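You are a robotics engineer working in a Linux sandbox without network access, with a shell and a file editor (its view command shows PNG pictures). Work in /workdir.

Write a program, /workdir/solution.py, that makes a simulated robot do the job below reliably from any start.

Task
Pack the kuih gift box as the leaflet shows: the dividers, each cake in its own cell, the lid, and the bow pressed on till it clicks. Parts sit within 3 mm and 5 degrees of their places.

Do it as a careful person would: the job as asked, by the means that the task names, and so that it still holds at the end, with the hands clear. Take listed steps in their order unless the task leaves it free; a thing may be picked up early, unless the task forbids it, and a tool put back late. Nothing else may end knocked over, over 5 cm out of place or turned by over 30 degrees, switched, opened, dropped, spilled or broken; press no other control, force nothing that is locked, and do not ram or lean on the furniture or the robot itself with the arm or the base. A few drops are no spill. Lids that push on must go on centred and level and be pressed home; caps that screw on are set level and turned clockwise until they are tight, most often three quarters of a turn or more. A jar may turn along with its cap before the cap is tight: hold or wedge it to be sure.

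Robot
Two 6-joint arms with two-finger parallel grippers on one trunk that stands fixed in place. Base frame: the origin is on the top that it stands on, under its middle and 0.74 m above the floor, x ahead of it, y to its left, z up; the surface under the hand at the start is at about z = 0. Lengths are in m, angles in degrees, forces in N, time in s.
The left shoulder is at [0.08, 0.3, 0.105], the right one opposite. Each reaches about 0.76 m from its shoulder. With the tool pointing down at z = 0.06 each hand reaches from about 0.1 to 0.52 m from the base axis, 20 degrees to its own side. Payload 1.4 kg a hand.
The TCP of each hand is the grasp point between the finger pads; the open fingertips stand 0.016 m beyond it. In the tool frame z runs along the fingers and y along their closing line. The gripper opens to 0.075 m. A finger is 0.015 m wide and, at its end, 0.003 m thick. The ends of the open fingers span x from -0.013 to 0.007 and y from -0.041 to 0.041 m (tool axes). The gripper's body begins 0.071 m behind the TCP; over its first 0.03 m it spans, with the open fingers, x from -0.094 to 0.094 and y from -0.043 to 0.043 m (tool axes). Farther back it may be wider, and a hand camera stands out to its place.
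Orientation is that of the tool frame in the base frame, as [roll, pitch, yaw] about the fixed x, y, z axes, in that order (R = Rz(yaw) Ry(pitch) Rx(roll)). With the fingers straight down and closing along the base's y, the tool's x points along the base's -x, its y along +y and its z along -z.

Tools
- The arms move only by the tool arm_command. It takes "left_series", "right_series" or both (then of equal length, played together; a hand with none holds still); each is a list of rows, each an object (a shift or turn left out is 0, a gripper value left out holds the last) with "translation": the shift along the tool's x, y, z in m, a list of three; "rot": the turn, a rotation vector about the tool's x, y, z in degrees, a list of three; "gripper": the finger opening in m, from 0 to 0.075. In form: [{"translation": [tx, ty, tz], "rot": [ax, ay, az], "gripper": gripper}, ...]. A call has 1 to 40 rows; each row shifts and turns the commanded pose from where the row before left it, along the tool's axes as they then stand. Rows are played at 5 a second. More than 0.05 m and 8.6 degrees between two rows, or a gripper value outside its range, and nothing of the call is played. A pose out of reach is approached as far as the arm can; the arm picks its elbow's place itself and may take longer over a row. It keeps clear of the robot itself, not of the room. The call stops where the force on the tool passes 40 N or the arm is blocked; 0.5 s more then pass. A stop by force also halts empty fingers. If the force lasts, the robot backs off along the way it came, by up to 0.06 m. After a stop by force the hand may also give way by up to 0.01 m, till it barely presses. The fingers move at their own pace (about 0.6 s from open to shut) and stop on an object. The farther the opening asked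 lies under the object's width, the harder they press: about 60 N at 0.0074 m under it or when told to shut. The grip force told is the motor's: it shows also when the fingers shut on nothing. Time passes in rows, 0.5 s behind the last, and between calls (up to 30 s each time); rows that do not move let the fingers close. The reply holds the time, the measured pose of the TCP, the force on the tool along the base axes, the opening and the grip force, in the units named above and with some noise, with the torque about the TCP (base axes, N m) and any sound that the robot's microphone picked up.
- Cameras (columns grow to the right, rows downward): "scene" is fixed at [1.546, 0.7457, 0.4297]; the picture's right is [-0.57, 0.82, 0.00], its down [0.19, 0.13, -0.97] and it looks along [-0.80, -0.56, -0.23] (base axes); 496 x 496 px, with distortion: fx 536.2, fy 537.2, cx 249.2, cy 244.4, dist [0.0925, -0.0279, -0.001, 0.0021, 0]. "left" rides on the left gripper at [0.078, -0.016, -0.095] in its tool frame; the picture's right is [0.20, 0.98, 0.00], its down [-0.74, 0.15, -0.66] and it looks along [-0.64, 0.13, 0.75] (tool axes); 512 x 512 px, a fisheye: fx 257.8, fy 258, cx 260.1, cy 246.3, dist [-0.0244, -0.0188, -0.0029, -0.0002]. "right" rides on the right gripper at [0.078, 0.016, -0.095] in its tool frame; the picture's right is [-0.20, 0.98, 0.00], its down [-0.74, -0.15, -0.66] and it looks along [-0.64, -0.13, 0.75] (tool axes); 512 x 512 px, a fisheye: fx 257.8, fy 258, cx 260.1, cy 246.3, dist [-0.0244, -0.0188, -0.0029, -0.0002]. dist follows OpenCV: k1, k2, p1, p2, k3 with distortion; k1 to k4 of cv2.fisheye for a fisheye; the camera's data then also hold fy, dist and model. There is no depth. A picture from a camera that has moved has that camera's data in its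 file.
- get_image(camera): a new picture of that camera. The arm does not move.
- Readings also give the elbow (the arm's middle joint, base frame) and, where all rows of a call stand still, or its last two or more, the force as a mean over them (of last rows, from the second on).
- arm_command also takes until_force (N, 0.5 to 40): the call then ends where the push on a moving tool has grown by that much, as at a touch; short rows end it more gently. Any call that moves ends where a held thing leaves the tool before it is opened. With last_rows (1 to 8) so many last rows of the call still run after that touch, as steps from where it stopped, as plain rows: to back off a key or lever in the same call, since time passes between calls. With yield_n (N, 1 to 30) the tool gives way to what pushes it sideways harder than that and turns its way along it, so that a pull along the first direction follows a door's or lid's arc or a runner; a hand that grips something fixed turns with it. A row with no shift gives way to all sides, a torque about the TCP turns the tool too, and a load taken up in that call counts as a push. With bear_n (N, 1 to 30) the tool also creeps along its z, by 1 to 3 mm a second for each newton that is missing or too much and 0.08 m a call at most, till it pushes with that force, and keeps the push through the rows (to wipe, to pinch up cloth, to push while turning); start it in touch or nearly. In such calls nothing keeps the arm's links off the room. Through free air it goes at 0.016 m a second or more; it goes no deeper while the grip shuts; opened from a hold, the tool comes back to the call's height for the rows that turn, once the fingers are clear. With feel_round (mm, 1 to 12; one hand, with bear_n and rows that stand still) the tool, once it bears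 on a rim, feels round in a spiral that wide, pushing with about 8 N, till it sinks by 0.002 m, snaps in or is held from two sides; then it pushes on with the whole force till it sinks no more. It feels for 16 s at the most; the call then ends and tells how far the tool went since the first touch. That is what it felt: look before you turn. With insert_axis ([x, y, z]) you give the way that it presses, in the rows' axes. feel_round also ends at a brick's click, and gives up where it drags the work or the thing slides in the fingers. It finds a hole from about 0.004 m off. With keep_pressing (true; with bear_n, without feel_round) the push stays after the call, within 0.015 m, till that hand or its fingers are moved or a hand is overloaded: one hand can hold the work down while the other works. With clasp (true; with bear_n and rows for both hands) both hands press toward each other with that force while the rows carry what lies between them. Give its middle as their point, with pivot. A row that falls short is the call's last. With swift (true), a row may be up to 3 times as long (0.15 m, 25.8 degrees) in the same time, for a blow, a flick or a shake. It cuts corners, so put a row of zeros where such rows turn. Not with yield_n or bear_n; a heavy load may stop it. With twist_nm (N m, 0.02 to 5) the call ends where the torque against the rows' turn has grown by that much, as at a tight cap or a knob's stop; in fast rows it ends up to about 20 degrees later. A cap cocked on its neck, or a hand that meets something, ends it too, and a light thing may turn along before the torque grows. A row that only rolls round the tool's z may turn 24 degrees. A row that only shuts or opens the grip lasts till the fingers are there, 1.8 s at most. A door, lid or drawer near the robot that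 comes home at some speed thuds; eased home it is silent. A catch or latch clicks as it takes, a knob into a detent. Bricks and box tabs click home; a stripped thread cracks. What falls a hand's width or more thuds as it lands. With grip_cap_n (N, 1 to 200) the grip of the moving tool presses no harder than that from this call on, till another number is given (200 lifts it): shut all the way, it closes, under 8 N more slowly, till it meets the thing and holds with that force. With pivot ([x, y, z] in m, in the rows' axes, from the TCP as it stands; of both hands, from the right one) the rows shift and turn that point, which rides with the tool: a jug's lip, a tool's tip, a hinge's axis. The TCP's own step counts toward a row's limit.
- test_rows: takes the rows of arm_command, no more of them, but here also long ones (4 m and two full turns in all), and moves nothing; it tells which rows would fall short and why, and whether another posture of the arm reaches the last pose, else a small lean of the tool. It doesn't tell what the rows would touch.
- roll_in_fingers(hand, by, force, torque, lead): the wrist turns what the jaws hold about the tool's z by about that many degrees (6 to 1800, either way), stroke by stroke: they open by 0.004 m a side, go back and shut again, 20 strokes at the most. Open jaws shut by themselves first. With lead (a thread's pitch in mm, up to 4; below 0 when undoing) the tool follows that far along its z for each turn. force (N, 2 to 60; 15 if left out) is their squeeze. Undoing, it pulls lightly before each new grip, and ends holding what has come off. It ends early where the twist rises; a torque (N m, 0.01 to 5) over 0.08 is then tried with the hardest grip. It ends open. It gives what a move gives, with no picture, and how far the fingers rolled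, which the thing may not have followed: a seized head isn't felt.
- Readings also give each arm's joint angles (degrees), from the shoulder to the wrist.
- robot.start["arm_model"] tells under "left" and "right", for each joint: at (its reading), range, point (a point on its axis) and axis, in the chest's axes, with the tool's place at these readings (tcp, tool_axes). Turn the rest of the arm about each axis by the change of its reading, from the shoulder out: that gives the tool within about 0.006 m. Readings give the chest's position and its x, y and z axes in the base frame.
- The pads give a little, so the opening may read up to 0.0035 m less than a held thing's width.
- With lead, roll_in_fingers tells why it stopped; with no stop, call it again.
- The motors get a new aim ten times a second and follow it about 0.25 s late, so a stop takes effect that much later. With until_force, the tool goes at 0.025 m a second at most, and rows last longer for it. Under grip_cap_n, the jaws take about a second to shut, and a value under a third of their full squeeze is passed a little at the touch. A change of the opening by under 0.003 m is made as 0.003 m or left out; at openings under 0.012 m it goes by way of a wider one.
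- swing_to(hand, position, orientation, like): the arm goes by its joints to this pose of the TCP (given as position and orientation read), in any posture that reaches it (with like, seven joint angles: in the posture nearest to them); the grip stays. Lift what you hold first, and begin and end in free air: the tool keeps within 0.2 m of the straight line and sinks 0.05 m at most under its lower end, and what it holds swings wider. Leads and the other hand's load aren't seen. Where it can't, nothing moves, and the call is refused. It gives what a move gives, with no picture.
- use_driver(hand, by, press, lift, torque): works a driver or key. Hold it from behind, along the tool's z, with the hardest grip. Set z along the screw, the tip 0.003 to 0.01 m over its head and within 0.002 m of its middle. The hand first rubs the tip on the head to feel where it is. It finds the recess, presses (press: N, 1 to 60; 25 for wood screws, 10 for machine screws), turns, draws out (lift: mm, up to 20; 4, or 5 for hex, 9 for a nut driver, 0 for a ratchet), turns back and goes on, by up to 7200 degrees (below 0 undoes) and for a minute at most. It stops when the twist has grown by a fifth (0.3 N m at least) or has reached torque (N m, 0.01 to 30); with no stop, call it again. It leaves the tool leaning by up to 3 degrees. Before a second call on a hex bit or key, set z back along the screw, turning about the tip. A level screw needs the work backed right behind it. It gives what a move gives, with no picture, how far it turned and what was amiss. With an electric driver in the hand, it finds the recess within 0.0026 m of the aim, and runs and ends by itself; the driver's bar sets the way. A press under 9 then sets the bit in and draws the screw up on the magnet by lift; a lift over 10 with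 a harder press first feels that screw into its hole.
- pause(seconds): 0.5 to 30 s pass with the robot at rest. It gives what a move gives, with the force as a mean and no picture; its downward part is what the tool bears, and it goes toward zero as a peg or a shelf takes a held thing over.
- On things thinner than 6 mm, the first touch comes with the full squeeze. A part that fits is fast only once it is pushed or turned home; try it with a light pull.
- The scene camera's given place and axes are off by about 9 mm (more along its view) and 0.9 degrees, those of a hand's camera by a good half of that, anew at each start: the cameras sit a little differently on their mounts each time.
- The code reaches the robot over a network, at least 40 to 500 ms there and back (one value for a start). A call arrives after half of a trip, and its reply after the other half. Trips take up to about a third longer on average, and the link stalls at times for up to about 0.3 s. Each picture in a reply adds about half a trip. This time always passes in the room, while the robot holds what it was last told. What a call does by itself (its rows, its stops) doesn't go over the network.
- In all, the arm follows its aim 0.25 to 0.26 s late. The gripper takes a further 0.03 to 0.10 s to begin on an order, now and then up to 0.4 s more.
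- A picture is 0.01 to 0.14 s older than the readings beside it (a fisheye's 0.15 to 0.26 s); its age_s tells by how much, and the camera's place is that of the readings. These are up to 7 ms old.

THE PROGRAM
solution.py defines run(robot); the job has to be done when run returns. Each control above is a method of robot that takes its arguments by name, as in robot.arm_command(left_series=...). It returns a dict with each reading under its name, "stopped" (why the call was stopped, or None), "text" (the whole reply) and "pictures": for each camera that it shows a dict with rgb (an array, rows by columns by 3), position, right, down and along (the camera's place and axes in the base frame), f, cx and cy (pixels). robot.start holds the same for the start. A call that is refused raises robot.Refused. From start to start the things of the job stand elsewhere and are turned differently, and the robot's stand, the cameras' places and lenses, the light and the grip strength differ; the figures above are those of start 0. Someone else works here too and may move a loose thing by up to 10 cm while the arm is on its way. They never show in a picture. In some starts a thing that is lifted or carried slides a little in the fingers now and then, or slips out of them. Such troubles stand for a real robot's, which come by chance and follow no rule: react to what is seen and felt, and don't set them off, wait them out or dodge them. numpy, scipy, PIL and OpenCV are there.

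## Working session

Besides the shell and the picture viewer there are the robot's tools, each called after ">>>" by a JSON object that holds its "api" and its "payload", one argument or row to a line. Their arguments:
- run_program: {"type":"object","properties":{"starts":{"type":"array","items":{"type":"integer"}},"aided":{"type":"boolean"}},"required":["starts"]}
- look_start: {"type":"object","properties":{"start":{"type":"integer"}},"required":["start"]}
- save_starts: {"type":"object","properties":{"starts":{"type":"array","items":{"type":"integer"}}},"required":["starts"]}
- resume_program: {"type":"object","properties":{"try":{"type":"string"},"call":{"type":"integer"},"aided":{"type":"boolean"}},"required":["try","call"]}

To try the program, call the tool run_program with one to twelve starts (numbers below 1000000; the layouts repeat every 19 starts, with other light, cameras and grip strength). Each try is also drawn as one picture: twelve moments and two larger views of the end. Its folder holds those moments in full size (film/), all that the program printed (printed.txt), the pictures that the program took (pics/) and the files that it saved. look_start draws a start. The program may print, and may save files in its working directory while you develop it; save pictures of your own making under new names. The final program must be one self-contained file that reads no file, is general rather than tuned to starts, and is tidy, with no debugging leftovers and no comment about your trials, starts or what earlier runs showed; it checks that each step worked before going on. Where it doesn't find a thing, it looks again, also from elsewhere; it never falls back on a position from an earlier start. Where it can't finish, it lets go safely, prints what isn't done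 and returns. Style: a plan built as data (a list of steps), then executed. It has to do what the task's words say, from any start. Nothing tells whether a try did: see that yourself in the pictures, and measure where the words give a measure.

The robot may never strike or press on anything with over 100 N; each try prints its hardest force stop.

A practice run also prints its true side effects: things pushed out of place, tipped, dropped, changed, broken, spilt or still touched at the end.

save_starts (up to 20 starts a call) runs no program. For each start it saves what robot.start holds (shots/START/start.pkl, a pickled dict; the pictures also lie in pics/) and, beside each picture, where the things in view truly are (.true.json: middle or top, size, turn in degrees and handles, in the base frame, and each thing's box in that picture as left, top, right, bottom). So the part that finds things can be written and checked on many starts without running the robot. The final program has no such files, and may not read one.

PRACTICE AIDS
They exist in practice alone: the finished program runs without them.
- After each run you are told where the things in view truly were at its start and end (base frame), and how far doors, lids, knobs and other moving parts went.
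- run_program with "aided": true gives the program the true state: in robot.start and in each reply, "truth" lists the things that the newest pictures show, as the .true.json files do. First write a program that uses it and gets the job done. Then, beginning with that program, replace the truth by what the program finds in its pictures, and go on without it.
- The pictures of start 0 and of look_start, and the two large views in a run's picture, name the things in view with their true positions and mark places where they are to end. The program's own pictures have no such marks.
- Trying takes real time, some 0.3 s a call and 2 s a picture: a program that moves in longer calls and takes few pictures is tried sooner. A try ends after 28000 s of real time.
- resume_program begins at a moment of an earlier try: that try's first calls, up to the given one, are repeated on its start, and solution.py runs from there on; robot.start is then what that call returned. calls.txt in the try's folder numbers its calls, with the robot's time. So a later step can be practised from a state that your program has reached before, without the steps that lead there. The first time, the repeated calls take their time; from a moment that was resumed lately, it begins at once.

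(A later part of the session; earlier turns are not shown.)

```bash
cd /workdir && ls -la . dev dev/src && cat dev/src/a_geometry.py dev/src/b_things.py
```

```text
.:
total 36
drwxr-xr-x  7 agent agent 4096 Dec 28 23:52 .
drwxr-xr-x 22 root  root  4096 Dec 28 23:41 ..
drwxr-xr-x  4 agent agent 4096 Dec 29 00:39 dev
drwxr-xr-x  2 agent agent 4096 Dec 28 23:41 pics
drwxr-xr-x 21 agent agent 4096 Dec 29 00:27 runs
drwxr-xr-x 21 agent agent 4096 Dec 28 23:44 shots
-rw-r--r--  1 agent agent 2526 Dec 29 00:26 solution.py
drwxr-xr-x  3 agent agent 4096 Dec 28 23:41 start0

dev:
total 325880
drwxr-xr-x 4 agent agent      4096 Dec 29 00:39 .
drwxr-xr-x 7 agent agent      4096 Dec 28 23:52 ..
drwxr-xr-x 2 agent agent      4096 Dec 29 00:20 __pycache__
-rw-r--r-- 1 agent agent      1926 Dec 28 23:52 arm0.py
-rw-r--r-- 1 agent agent      1165 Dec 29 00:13 arm1.py
-rw-r--r-- 1 agent agent      2795 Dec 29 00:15 arm2.py
-rw-r--r-- 1 agent agent      1999 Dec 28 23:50 base.py
-rw-r--r-- 1 agent agent 102462862 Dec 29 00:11 box1.pkl
-rw-r--r-- 1 agent agent      1547 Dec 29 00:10 box1.py
-rw-r--r-- 1 agent agent    164774 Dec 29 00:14 box2.pkl
-rw-r--r-- 1 agent agent      1246 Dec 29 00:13 box2.py
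-rw-r--r-- 1 agent agent       429 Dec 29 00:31 build.py
-rw-r--r-- 1 agent agent      1712 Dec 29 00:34 col1.py
-rw-r--r-- 1 agent agent       164 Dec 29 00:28 data.py
-rw-r--r-- 1 agent agent      2078 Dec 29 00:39 det1.py
-rw-r--r-- 1 agent agent      1028 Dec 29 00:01 fing1.py
-rw-r--r-- 1 agent agent      1858 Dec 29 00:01 fing2.py
-rw-r--r-- 1 agent agent      3629 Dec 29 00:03 fing3.py
-rw-r--r-- 1 agent agent      2059 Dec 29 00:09 fing4.py
-rw-r--r-- 1 agent agent       400 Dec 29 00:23 fr1.py
-rw-r--r-- 1 agent agent      1089 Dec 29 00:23 fr2.py
-rw-r--r-- 1 agent agent      1735 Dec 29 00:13 geo.py
-rw-r--r-- 1 agent agent      4180 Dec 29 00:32 geo2.py
-rw-r--r-- 1 agent agent      3985 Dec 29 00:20 k2.py
-rw-r--r-- 1 agent agent      1886 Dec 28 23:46 kin.py
-rw-r--r-- 1 agent agent    170394 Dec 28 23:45 lay.png
-rw-r--r-- 1 agent agent      1353 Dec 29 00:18 lay3.py
-rw-r--r-- 1 agent agent       556 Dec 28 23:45 layouts.py
-rw-r--r-- 1 agent agent      1607 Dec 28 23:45 layouts2.py
-rw-r--r-- 1 agent agent      1704 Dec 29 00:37 leaf1.py
-rw-r--r-- 1 agent agent   2047321 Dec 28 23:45 m0.png
-rw-r--r-- 1 agent agent   2095482 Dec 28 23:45 m12.png
-rw-r--r-- 1 agent agent    386703 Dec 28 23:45 m18.png
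-rw-r--r-- 1 agent agent   2224976 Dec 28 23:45 m6.png
-rw-r--r-- 1 agent agent      2131 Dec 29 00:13 models.py
-rw-r--r-- 1 agent agent      1160 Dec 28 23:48 mont.py
-rw-r--r-- 1 agent agent 110107142 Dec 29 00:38 o21.pkl
-rw-r--r-- 1 agent agent 110107142 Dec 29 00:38 o26.pkl
-rw-r--r-- 1 agent agent      3380 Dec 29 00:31 off.py
-rw-r--r-- 1 agent agent       663 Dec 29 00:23 plot.py
-rw-r--r-- 1 agent agent    636991 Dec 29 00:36 px.pkl
-rw-r--r-- 1 agent agent       527 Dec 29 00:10 rect.py
-rw-r--r-- 1 agent agent     30641 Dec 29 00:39 sol.py
drwxr-xr-x 2 agent agent      4096 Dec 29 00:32 src
-rw-r--r-- 1 agent agent   1904754 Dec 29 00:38 v.png
-rw-r--r-- 1 agent agent      7416 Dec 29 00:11 vis.py
-rw-r--r-- 1 agent agent   1176764 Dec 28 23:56 z.png

dev/src:
total 44
drwxr-xr-x 2 agent agent  4096 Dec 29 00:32 .
drwxr-xr-x 4 agent agent  4096 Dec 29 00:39 ..
-rw-r--r-- 1 agent agent  5234 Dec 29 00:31 a_geometry.py
-rw-r--r-- 1 agent agent  3818 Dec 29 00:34 b_things.py
-rw-r--r-- 1 agent agent 10432 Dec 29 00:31 c_seeing.py
-rw-r--r-- 1 agent agent  7192 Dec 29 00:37 d_belief.py
-rw-r--r-- 1 agent agent  3957 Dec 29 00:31 e_eye.py
import functools
import itertools

import cv2
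import numpy as np
from scipy.spatial import ConvexHull
from scipy.spatial.transform import Rotation

MM = 0.001
DEG = np.pi / 180


# ---------------------------------------------------------------- rigid motions

def frame(p=(0, 0, 0), R=np.eye(3)):
    """The 4 x 4 pose with origin p and axes R; either may be a stack."""
    p, R = np.asarray(p, float), np.asarray(R, float)
    T = np.zeros(np.broadcast_shapes(p.shape[:-1], R.shape[:-2]) + (4, 4))
    T[..., :3, :3], T[..., :3, 3], T[..., 3, 3] = R, p, 1
    return T


def about(axis, angle):
    """The turn about the x, y or z axis (0, 1, 2), as a pose."""
    angle = np.asarray(angle, float)
    T, i, j = np.zeros(angle.shape + (4, 4)), (axis + 1) % 3, (axis + 2) % 3
    T[..., axis, axis] = T[..., 3, 3] = 1
    T[..., i, i] = T[..., j, j] = np.cos(angle)
    T[..., j, i], T[..., i, j] = np.sin(angle), -np.sin(angle)
    return T


def shift(x=0., y=0., z=0.):
    return frame(np.stack(np.broadcast_arrays(x, y, z), -1))


def flat(x, y, yaw=0., z=0.):
    return shift(x, y, z) @ about(2, yaw)


def yaw_of(T):
    return np.arctan2(T[..., 1, 0], T[..., 0, 0])


def inv(T):
    R = np.swapaxes(T[..., :3, :3], -1, -2)
    return frame(-(R @ T[..., :3, 3:])[..., 0], R)


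def apply(T, points):
    """Points (n x 3) carried by a pose, or by each of a stack of poses."""
    return np.asarray(points) @ np.swapaxes(T[..., :3, :3], -1, -2) + T[..., None, :3, 3]


def twist(x):
    """The pose for six numbers: a shift and a rotation vector."""
    x = np.array(x, float)
    return frame(x[..., :3], Rotation.from_rotvec(x[..., 3:]).as_matrix())


def untwist(T):
    return np.concatenate([T[..., :3, 3], Rotation.from_matrix(T[..., :3, :3]).as_rotvec()], -1)


def adjoint(T):
    """Carries a small twist from a pose's own axes to its parent's."""
    R, A = T[:3, :3], np.zeros((6, 6))
    A[:3, :3], A[3:, 3:], A[:3, 3:] = R, R, np.cross(T[:3, 3], R.T).T
    return A


def norm(v):
    return np.linalg.norm(v, axis=-1)


def unit(v):
    return v / (norm(v)[..., None] + 1e-12)


def wrap(angle, period=2 * np.pi):
    return (angle + period / 2) % period - period / 2


def spread(*values):
    """Six standard deviations, given in mm and degrees."""
    return np.array(values) * np.repeat([MM, DEG], 3)


# ---------------------------------------------------------------- shapes

class Shape:
    """A union of convex solids, each given as (stuff, corners in mm[, whether its outline is used])."""

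    def __init__(self, solids):
        self.stuff = np.array([STUFF.index(solid[0]) for solid in solids])
        self.corners = [np.array(solid[1], float) * MM for solid in solids]
        planes, edges, owners = [], [], []
        for k, (solid, V) in enumerate(zip(solids, self.corners)):
            hull = ConvexHull(V)
            planes.append(np.unique(hull.equations.round(6) + 0., axis=0))
            for i, (triangle, neighbours) in enumerate(zip(hull.simplices, hull.neighbors)):
                for corner, j in enumerate(neighbours):
                    a, b = hull.equations[[i, j], :3]
                    if j > i and a @ b < .9999:
                        edges.append([*V[np.delete(triangle, corner)], a, b])
                        owners.append(k)
        self.planes = np.array([np.resize(p, (max(map(len, planes)), 4)) for p in planes])
        self.edges, self.owners = np.array(edges), np.array(owners)
        self.traced = np.array([len(solid) < 3 or solid[2] for solid in solids])
        every = np.concatenate(self.corners)
        self.low, self.high = every.min(0), every.max(0)
        self.middle, self.radius = (self.low + self.high) / 2, norm(self.high - self.low) / 2

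    def hit(self, eye, rays):
        """How far along each ray the shape begins (inf if it is missed), and the stuff met there."""
        far, stuff = np.full(len(rays), np.inf), np.zeros(len(rays), int)
        near = norm(np.cross(self.middle - eye, unit(rays))) < self.radius
        if near.any():
            slope = np.tensordot(rays[near], self.planes[..., :3], (1, 2))
            t = -(self.planes @ np.r_[eye, 1]) / np.where(slope == 0, 1e-12, slope)
            enter, leave = np.where(slope < 0, t, 0).max(-1), np.where(slope >= 0, t, np.inf).min(-1)
            enter = np.where((enter < leave) & (enter > 0), enter, np.inf)
            far[near], stuff[near] = enter.min(1), self.stuff[enter.argmin(1)]
        return far, stuff


def brick(xs, ys, zs):
    return list(itertools.product(xs, ys, zs))


def lathe(profile, sides=16):
    """Corners of a round solid with this (radius, height) profile."""
    angles = np.arange(sides) * 2 * np.pi / sides
    grow = 2 / (1 + np.cos(np.pi / sides))
    return [(grow * r * np.cos(a), grow * r * np.sin(a), z) for r, z in profile for a in angles]


def slab(half, corner, zs):
    """Corners of a square layer with cut corners."""
    return [(sx * x, sy * y, z) for sx, sy, z in brick((1, -1), (1, -1), zs)
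            for x, y in ((half, half - corner), (half - corner, half))]


def fourfold(solids):
    return [(stuff, apply(about(2, k * np.pi / 2), corners), *rest)
            for k in range(4) for stuff, corners, *rest in solids]
# Colours as they look where the table has the first of them.
COLOUR = dict(table=(185, 150, 140), far=(170, 168, 152), hand=(55, 52, 50), card=(50, 47, 44),
              rib=(140, 122, 75), wood=(120, 82, 38), lemon=(190, 145, 40), white=(190, 188, 175),
              gold=(175, 130, 45), glass=(170, 148, 132), steel=(130, 122, 115), leaf=(58, 105, 32),
              pink=(215, 95, 135), yellow=(190, 125, 25), blue=(85, 110, 180), green=(70, 140, 45),
              red=(185, 40, 28), rice=(165, 160, 145), ribbon=(22, 105, 58), paper=(205, 203, 190))
STUFF = list(COLOUR)

PITCH = 61 * MM            # from cell to cell of the box
FLOOR = 4 * MM             # top of the box's floor
RIM = 38 * MM
LENGTH = 179 * MM          # of a divider
HEIGHT = 22 * MM


def box_shape():
    wall = [(x, side * y, z) for side in (1, -1) for z in (3, 37.5) for x, y in ((90, 90), (92.6, 91), (91.8, 91.8))]
    ribs = [('rib', [(x, slot + side * y, z) for x in (85.2, 90)
                     for y, z in ((2.1, 6), (5, 6), (2.1, 24.8), (4.4, 29.8), (5, 29.8))])
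            for slot in (-30.5, 30.5) for side in (1, -1)]
    return Shape([('card', brick((-90, 90), (-90, 90), (0, 6)), False)] + fourfold([('card', wall)] + ribs))


def divider_shape(stuff):
    return Shape([(stuff, [(side * x, y, z) for side in (1, -1) for y in (-1.5, 1.5)
                           for x, z in ((87, 0), (89.5, 2.3), (89.5, 20.5), (88, 22))])])


def rack_shape():
    blocks = [('wood', brick((x - 8, x + 8), (y - 5, y + 5), (6, 13.5)), False) for x in (-65, 65) for y in (-48, -16, 16, 48)]
    return Shape([('wood', brick((-76.4, 76.4), (-62.8, 62.8), (0, 6)))] + blocks)


def cake_shape(*layers):
    return Shape([(stuff, slab(16, 2.1, zs)) for stuff, zs in layers])


# A finger from its tip back: tool z, x of its back edge, and y of its inner and outer faces (mm).
FINGER = [(14, -1, .2, 2.7), (8, -10, .2, 3.8), (0, -17, .2, 5.3), (-9, -25.6, .8, 6.7), (-16, -31.7, 1.2, 8.7),
          (-28, -43, 2, 13.8), (-40, -52, 2.5, 18.7), (-49, -58, 2.5, 22.5), (-72, -75, 2.5, 24)]
FRONT = 7                  # tool x of the fingers' front faces (mm)


@functools.lru_cache(64)
def hand_shape(opening):
    """The gripper at an opening given in mm."""
    fingers = [('hand', [(x, side * (opening / 2 + y), z) for z, back, inner, outer in FINGER[i:i + 2]
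                         for x, y in ((FRONT, 0), (FRONT, outer), (back, inner), (back, inner + 1))], i < 7)
               for side in (1, -1) for i in range(len(FINGER) - 1)]
    return Shape(fingers + [('hand', brick((-90, 8), (-70, 70), (-112, -64)), False),
                            ('hand', brick((-70, -7), (-32, 32), (-220, -112)), False)])


SHAPES = {
    'box': box_shape(),
    'yellow divider': divider_shape('lemon'),
    'white divider': divider_shape('white'),
    'rack': rack_shape(),
    'tray': Shape([('leaf', brick((-102, 102), (-102, 102), (0, 4)))] + fourfold(
        [('steel', [(x, side * (x - 2), z) for side in (1, -1) for x, z in ((102, 0), (102, 4), (109, 11), (112, 10))])])),
    'pink cake': cake_shape(('pink', (0, 28))),
    'yellow cake': cake_shape(('yellow', (0, 28))),
    'blue cake': cake_shape(('blue', (0, 10)), ('rice', (10, 16)), ('blue', (16, 28))),
    'green cake': cake_shape(('rice', (0, 16)), ('green', (16, 28))),
    'red cake': Shape([('red', lathe([(15.9, 0), (17.5, 8), (16.7, 15), (13.4, 21), (5, 26)]))]),
    'lid': Shape(fourfold([('gold', [(x, side * x, z) for x in (88.8, 92.9) for side in (1, -1) for z in (16, 16.3)])])
                 + [('gold', lathe([(14.2, 16), (14.2, 17.6)])), ('gold', lathe([(7.8, 17.6), (7.8, 31.3), (6.8, 32.3)]))]),
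    'bow': Shape([('ribbon', lathe([(12.3, 0), (12.3, 17.2)])),
                  ('ribbon', lathe([(18, 17.2), (22.7, 22), (22.6, 27), (17, 32), (8, 36.8)]))]),
}
```

```bash
cd /workdir && cat dev/src/c_seeing.py dev/src/d_belief.py
```

```text
# ---------------------------------------------------------------- pictures

PALETTE = np.array(list(COLOUR.values()), float)
SCATTER = .3 ** 2 * PALETTE[:, :, None] * PALETTE[:, None] + 9 ** 2 * np.eye(3)


def contrasts():
    """For each pair of stuffs, the mix of red, green and blue that steps by one between them in any shade."""
    step = PALETTE[:, None] - PALETTE
    mix = np.linalg.solve(SCATTER[:, None] + SCATTER, step[..., None])[..., 0]
    power = (mix * step).sum(-1, keepdims=True)
    return mix / np.maximum(power, 1.5)


CONTRAST = contrasts()


class View:
    """A fisheye picture, balanced on the table's colour. Points are given in the camera's axes."""

    def __init__(self, picture, pose, balance):
        self.focus = np.array([picture['f'], picture['fy']])
        self.centre, self.bend = np.array([picture['cx'], picture['cy']]), np.r_[picture['dist'][::-1], 1]
        rgb = picture['rgb'].astype(np.float32)
        self.pixels = np.dstack(np.meshgrid(*map(np.arange, rgb.shape[1::-1])))
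        self.lit = (norm(self.pixels - self.centre) < 262).astype(np.uint8)
        self.clear = self.lit.copy()
        self.balance = self.table_colour(rgb[::4, ::4], pose, balance)
        self.image = rgb * (PALETTE[0] / self.balance).astype(np.float32)

    def table_colour(self, rgb, pose, known):
        rays = self.rays(self.pixels[::4, ::4]) @ pose[:3, :3].T
        red, green, blue = np.moveaxis(rgb + 1, -1, 0)
        pink = ((rays[..., 2] < -pose[2, 3]) & (green > 50) & (red > 1.09 * green) & (red < 1.5 * green)
                & (blue > .75 * green) & (blue < 1.13 * green))
        if pink.sum() < 100:
            return known
        return np.median(rgb[pink & (green >= np.median(green[pink]))], axis=0)

    def project(self, points):
        r = np.hypot(points[..., 0], points[..., 1]) + 1e-12
        angle = np.arctan2(r, points[..., 2])
        scale = angle * np.polyval(self.bend, np.minimum(angle, 1.3) ** 2) / r
        return points[..., :2] * scale[..., None] * self.focus + self.centre

    def rays(self, pixels):
        xy = (pixels - self.centre) / self.focus
        angle = r = norm(xy)[..., None] + 1e-12
        for _ in range(6):
            angle = r / np.polyval(self.bend, np.minimum(angle, 1.3) ** 2)
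        return np.concatenate([xy * np.sin(angle) / r, np.cos(angle)], -1)

    @staticmethod
    def sample(image, pixels, how=cv2.INTER_LINEAR):
        spots = pixels.astype(np.float32).reshape(len(pixels), -1, 2)
        return cv2.remap(image, spots, None, how).reshape(pixels.shape[:-1] + image.shape[2:])

    def sees(self, pixels):
        return self.sample(self.clear, pixels, cv2.INTER_NEAREST) > 0

    def cover(self, shape, pose, margin=3):
        """Marks the pixels as hidden that a shape stands in front of."""
        t = np.linspace(0, 1, 6)[:, None, None]
        for k in range(len(shape.stuff)):
            edges = shape.edges[shape.owners == k]
            points = (edges[:, 0] * (1 - t) + edges[:, 1] * t).reshape(-1, 3)
            hull = cv2.convexHull(self.project(apply(pose, points)).round().astype(np.int32))
            cv2.fillConvexPoly(self.clear, hull, 0)
            cv2.polylines(self.clear, [hull], True, 0, 2 * margin)

    def soft(self):
        return cv2.GaussianBlur(self.image, None, 1.5)


def first_hit(scene, rays):
    """Distance and stuff of what each camera ray meets first in a scene: a list of (shape, pose)."""
    depth, stuff = np.full(len(rays), np.inf), np.full(len(rays), STUFF.index('far'))
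    for shape, pose in scene:
        far, met = shape.hit(-pose[:3, 3] @ pose[:3, :3], rays @ pose[:3, :3])
        depth, stuff = np.minimum(depth, far), np.where(far < depth, met, stuff)
    return depth, stuff


class Outline:
    """Points along the visible outline of a shape, with the colour step to be expected across each."""

    def __init__(self, view, shape, pose, scene):
        eye = -pose[:3, 3] @ pose[:3, :3]
        facing = np.einsum('nkj,nj->nk', shape.edges[:, 2:], eye - shape.edges[:, 0])
        rim = (facing[:, 0] * facing[:, 1] < 0) & shape.traced[shape.owners]
        edges, owners = shape.edges[rim], shape.owners[rim]
        lengths = norm(view.project(apply(pose, edges[:, 1])) - view.project(apply(pose, edges[:, 0])))
        ends = np.cumsum(np.minimum(lengths, 300))
        gap = np.clip(ends[-1] / 400, 2, 5)
        steps = np.interp(np.arange(.5 * gap, ends[-1] + gap / 2, gap), np.r_[0, ends], np.arange(len(ends) + 1))
        index = np.minimum(steps.astype(int), len(ends) - 1)
        a, b, n1, n2 = np.moveaxis(edges[index], 1, 0)
        points = a + (b - a) * (steps - index)[:, None]
        out = unit(np.cross(b - a, points - eye))
        out *= np.sign((out * (n1 + n2)).sum(1))[:, None]
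        far = norm(points - eye)
        on, beside = apply(pose, points), apply(pose, points + out * far[:, None] * 1.5 / view.focus[0])
        depth, back = first_hit([(shape, pose), *scene], unit(np.r_[on, beside]))
        stuff, back = shape.stuff[owners[index]], back[len(on):]
        keep = (view.sees(view.project(on)) & (depth[:len(on)] > far - .8 * MM)
                & (depth[len(on):] > far - 4 * MM) & (back != stuff))
        self.view, self.gap = view, gap
        self.points, self.along, self.out = points[keep], unit(b - a)[keep], out[keep]
        self.stuff, self.back = stuff[keep], back[keep]
        self.contrast = CONTRAST[self.stuff, self.back]

    def pixels(self, pose):
        """Where the points lie in the picture, and their outward normals there."""
        at, ahead, outside = (self.view.project(apply(pose, self.points + 1e-4 * step))
                              for step in (0, self.along, self.out))
        normal = unit((ahead - at)[..., ::-1] * [1, -1])
        return at, normal * np.sign(((outside - at) * normal).sum(-1, keepdims=True))

    def score(self, poses, width, most=70):
        """How well the colours on both sides of the outline agree, for each of a stack of poses."""
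        pick = slice(None, None, len(self.points) // most + 1)
        normal = self.pixels(poses[0])[1][pick]
        at = self.view.project(apply(poses, self.points[pick]))
        inside, outside = at - width * normal, at + width * normal
        step = self.view.sample(self.view.soft, inside) - self.view.sample(self.view.soft, outside)
        step = np.clip((step * self.contrast[pick]).sum(-1), -.3, .7) / .7
        return np.where(self.view.sees(inside) & self.view.sees(outside), step, .15).mean(-1)

    def seek(self, pose, reach):
        """For each point the likeliest edge within reach pixels: (place, normal, trust)."""
        at, normal = self.pixels(pose)
        offsets = np.arange(-2 * reach - 4, 2 * reach + 5) / 2
        line = at[:, None] + offsets[:, None] * normal[:, None]
        along = normal[:, None, ::-1] * [1, -1]
        profile = sum(self.view.sample(self.view.image, line + k * along) for k in (-1, 0, 1)) / 3
        profile = np.einsum('nsc,nc->ns', profile, self.contrast)
        profile[~self.view.sees(line)] = np.nan
        slope = (profile[:, :-6] + 2 * profile[:, 1:-5] + profile[:, 2:-4]
                 - profile[:, 4:-2] - 2 * profile[:, 5:-1] - profile[:, 6:]) / 4
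        before, middle, after = slope[:, :-2], slope[:, 1:-1], slope[:, 2:]
        peak = np.where((middle >= before) & (middle > after), middle, 0)
        best = (np.clip(peak, 0, .5) * np.exp(-(offsets[4:-4] / reach) ** 2)).argmax(1)
        a, b, c, peak = (np.nan_to_num(v[np.arange(len(at)), best]) for v in (before, middle, after, peak))
        offset = offsets[4 + best] + .5 * np.clip((a - c) / np.minimum(2 * (a - 2 * b + c), -1e-6), -.5, .5)
        return at + offset[:, None] * normal, normal, np.clip((peak - .05) / .15, 0, 1)


class Match:
    """A shape's pose in a view, found from a guess with this covariance (as a twist in the shape's axes).

    offset is the twist from the guess, weight its information matrix, share the part of the outline seen.
    """

    def __init__(self, view, shape, guess, doubt, scene):
        self.offset, self.weight, self.share, self.length = np.zeros(6), np.zeros((6, 6)), 0., 0.
        trace = lambda: Outline(view, shape, guess @ twist(self.offset), scene)
        outline, prior = trace(), np.linalg.inv(doubt)
        if len(outline.points) < 12:
            return
        self.search(outline, guess, doubt)
        for reach in (5, 4, 3, 2, 2):
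            if reach in (5, 3):
                outline = trace()
            if len(outline.points) < 12:
                return
            edge, normal, trust = outline.seek(guess @ twist(self.offset), reach)
            poses = guess @ twist(self.offset + 1e-6 * np.eye(7, 6, -1))
            misses = ((view.project(apply(poses, outline.points)) - edge) * normal).sum(-1)
            miss, J, step = misses[0], (misses[1:] - misses[0]).T / 1e-6, np.zeros(6)
            for width in np.array([3, 2, 1.5, 1, 1, 1]) * max(reach / 4, .7):
                w = trust / (1 + ((miss + J @ step) / width) ** 2) ** 2 * outline.gap / 10
                self.weight = J.T @ (J * w[:, None])
                step = -np.linalg.solve(self.weight + prior, J.T @ (w * miss) + prior @ self.offset)
            self.offset = self.offset + step
        self.outline, self.miss, self.trust = outline, miss + J @ step, trust
        self.share, self.length = np.mean(trust * (abs(self.miss) < 1.2)), len(miss) * outline.gap
        self.pull = prior @ self.offset + self.weight @ self.offset

    def search(self, outline, guess, doubt):
        """Narrows a wide guess down by drawing poses and keeping those that fit the picture best."""
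        draws, prior, cloud = np.random.default_rng(0), np.linalg.inv(doubt), doubt
        for _ in range(5):
            offsets = self.offset + draws.normal(size=(500, 6)) @ np.linalg.cholesky(cloud).T * 1.3
            offsets[0] = self.offset
            poses = guess @ twist(offsets)
            scatter = norm(outline.view.project(apply(poses[:40], outline.points[::5])).std(0)).mean()
            if scatter < 1.8:
                return
            score = outline.score(poses, np.clip(scatter / 5, 1.5, 4))
            best = offsets[np.argsort(.008 * (offsets @ prior * offsets).sum(1) - score)[:15]]
            self.offset = best[:3].mean(0) if scatter < 4 else best[0]
            cloud = .7 * np.cov(best.T) + .1 * cloud
# ---------------------------------------------------------------- what is known

class Belief:
    """One Kalman filter over the errors of both arms, their cameras and the places of all things."""

    def __init__(self):
        self.cover, self.members = np.zeros((0, 0)), []

    def join(self, member, sigma):
        known = len(self.cover)
        self.cover = np.pad(self.cover, (0, len(sigma)))
        self.members.append(member)
        member.slot = slice(known, len(self.cover))
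        self.loosen(member, sigma)

    def loosen(self, member, sigma, keep=1.):
        """Adds doubt to a member's part of the state; keep is how much of the old error lasts."""
        self.cover[member.slot] *= keep
        self.cover[:, member.slot] *= keep
        self.cover[member.slot, member.slot] += np.diag(np.square(sigma))

    def fuse(self, J, weight, pull):
        """Takes in a measurement of J @ state that is given in information form."""
        PJ = self.cover @ J.T
        gain = PJ @ np.linalg.inv(np.eye(len(J)) + weight @ J @ PJ)
        self.cover = self.cover - gain @ weight @ PJ.T
        self.cover = (self.cover + self.cover.T) / 2
        for member in self.members:
            member.correct(gain[member.slot] @ pull)


class Node:
    """A pose that is held relative to a parent node (None: the robot's base frame)."""

    def __init__(self, belief, parent, local, sigma):
        self.belief, self.parent, self.local = belief, parent, local
        belief.join(self, sigma)

    @property
    def pose(self):
        return self.local if self.parent is None else self.parent.pose @ self.local

    def jacobian(self):
        """How the node moves, as a twist in the base frame, with each number of the filter's state."""
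        J = np.zeros((6, len(self.belief.cover))) if self.parent is None else self.parent.jacobian()
        J[:, self.slot] += adjoint(self.pose)
        return J

    def correct(self, change):
        self.local = self.local @ twist(change)

    def put(self, parent, pose, sigma):
        """Starts afresh at this pose in the base frame, riding on another parent."""
        self.parent, self.local = parent, pose if parent is None else inv(parent.pose) @ pose
        self.belief.loosen(self, sigma, keep=0)


class Chain:
    """An arm's nominal kinematics, in closed form and for stacks of poses.

    Joints: heading, shoulder (from upright), elbow (from straight), wrist pitch, wrist yaw, roll.
    """

    def __init__(self, model, chest):
        joints = [0, 1, 3, 4, 5, 6]
        points, axes = np.array(model['point'])[joints] + chest, np.array(model['axis'])[joints]
        tool = frame(np.array(model['tcp']) + chest, np.array(model['tool_axes']).T)
        wrist = points[5] + axes[5] * ((points[4] - points[5]) @ axes[5])
        self.base = points[0] * [1, 1, 0]
        self.shoulder = np.array([norm((points[1] - points[0])[:2]), points[1, 2]])
        self.lengths = norm(np.diff([*points[1:4], wrist], axis=0))
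        self.tip = (tool[:3, 3] - wrist) @ tool[:3, :3]
        sense = np.sign([axes[0, 2], 1, 1, 1, axes[4] @ tool[:3, 0], axes[5] @ tool[:3, 2]])
        travel = (np.array(model['range']).T - model['at'])[:, joints] * DEG
        self.low, self.high = np.sort(self.joints(tool) + sense * travel, axis=0)

    def joints(self, tool):
        """The joint angles for a tool pose; the elbow is straight (0) where it is out of reach."""
        wrist = tool[..., :3, 3] - tool[..., :3, :3] @ self.tip - self.base
        heading = np.arctan2(wrist[..., 1], wrist[..., 0])
        M = about(2, -heading) @ tool
        pitch = np.arctan2(M[..., 0, 2], M[..., 2, 2]) % (2 * np.pi)
        upper, fore, last = self.lengths
        r = norm(wrist[..., :2]) - self.shoulder[0] - last * np.sin(pitch)
        z = wrist[..., 2] - self.shoulder[1] - last * np.cos(pitch)
        elbow = np.arccos(np.clip((r * r + z * z - upper ** 2 - fore ** 2) / (2 * upper * fore), -1, 1))
        lean = np.arctan2(r, z) - np.arctan2(fore * np.sin(elbow), upper + fore * np.cos(elbow))
        return np.stack([heading, lean, elbow, pitch - lean - elbow, -np.arcsin(np.clip(M[..., 1, 2], -1, 1)),
                         np.arctan2(M[..., 1, 0], M[..., 1, 1])], -1)

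    def links(self, q):
        """The places of the shoulder, the elbow and the two wrist joints."""
        angles = np.cumsum(q[..., 1:4], -1)
        steps = self.lengths[:, None] * np.stack([np.sin(angles), np.cos(angles)], -1)
        r, z = np.moveaxis(self.shoulder + np.tri(4, 3, -1) @ steps, -1, 0)
        return self.base + np.stack([r * np.cos(q[..., :1]), r * np.sin(q[..., :1]), z], -1)

    def tool(self, q):
        turn = about(2, q[..., 0]) @ about(1, q[..., 1:4].sum(-1)) @ about(0, q[..., 4]) @ about(2, q[..., 5])
        return frame(self.links(q)[..., 3, :]) @ turn @ frame(self.tip)

    def loads(self, q):
        """The weight's torque on each joint (N m), roughly."""
        links, heading = self.links(q), np.stack([np.cos(q[..., 0]), np.sin(q[..., 0])], -1)
        hand = apply(self.tool(q), [(-.03, 0, -.09)])
        r = (np.concatenate([links, hand], -2)[..., :2] * heading[..., None, :]).sum(-1)
        weights = np.array([0, 10, 7, 6, 7])
        return np.stack([(r[..., k + 1:] - r[..., k:k + 1]) @ weights[k + 1:] for k in range(3)], -1)


class Flange:
    """The tool as it truly stands for given motor angles: joint offsets, sag and a shifted base."""

    LASH = .08 * DEG

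    def __init__(self, belief, chain, q):
        self.chain, self.q, self.lash = chain, q, 0.
        self.base = Node(belief, None, frame(chain.base + [.0028, 0, -.0018]) @ about(1, -.75 * DEG),
                         spread(2, 2, 2, .2, .2, .1))
        self.errors = np.array([0, .2, -.3, 0, 0, 0, .05, .055, .3]) * DEG
        belief.join(self, np.array([.5, .4, .4, 2.8, 1.5, 1.8, .03, .03, .1]) * DEG)
        # The arm is set up so that joint offsets leave the TCP in place when it points down at mid reach.
        middle = chain.joints(frame(chain.base + [.33, 0, .1]) @ about(1, np.pi))
        self.pinned = (chain.tool(middle + 1e-6 * np.eye(6)) - chain.tool(middle))[:, :3, 3].T / 1e-6

    def correct(self, change):
        self.errors = self.errors + change

    def bent(self, q):
        """True minus read joint angles."""
        return self.errors[:6] + (self.errors[6:] * self.chain.loads(q)) @ np.eye(3, 6, 1) + self.lash * np.eye(6)[0]

    def mounting(self):
        return self.base.pose @ frame(-self.chain.base - self.pinned @ self.errors[:6])

    def pose_at(self, q):
        return self.mounting() @ self.chain.tool(q + self.bent(q))

    def joints_for(self, pose):
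        q = self.chain.joints(inv(self.mounting()) @ pose)
        return q - self.bent(q - self.bent(q))

    @property
    def pose(self):
        return self.pose_at(self.q)

    def jacobian(self):
        poses = self.mounting() @ self.chain.tool(self.q + self.bent(self.q) + 1e-6 * np.eye(7, 6, -1))
        screws = untwist(poses[1:] @ inv(poses[0])).T / 1e-6
        J = self.base.jacobian()
        J[:, self.slot] = np.c_[screws - np.eye(6, 3) @ self.pinned, screws[:, 1:4] * self.chain.loads(self.q)]
        return J
```

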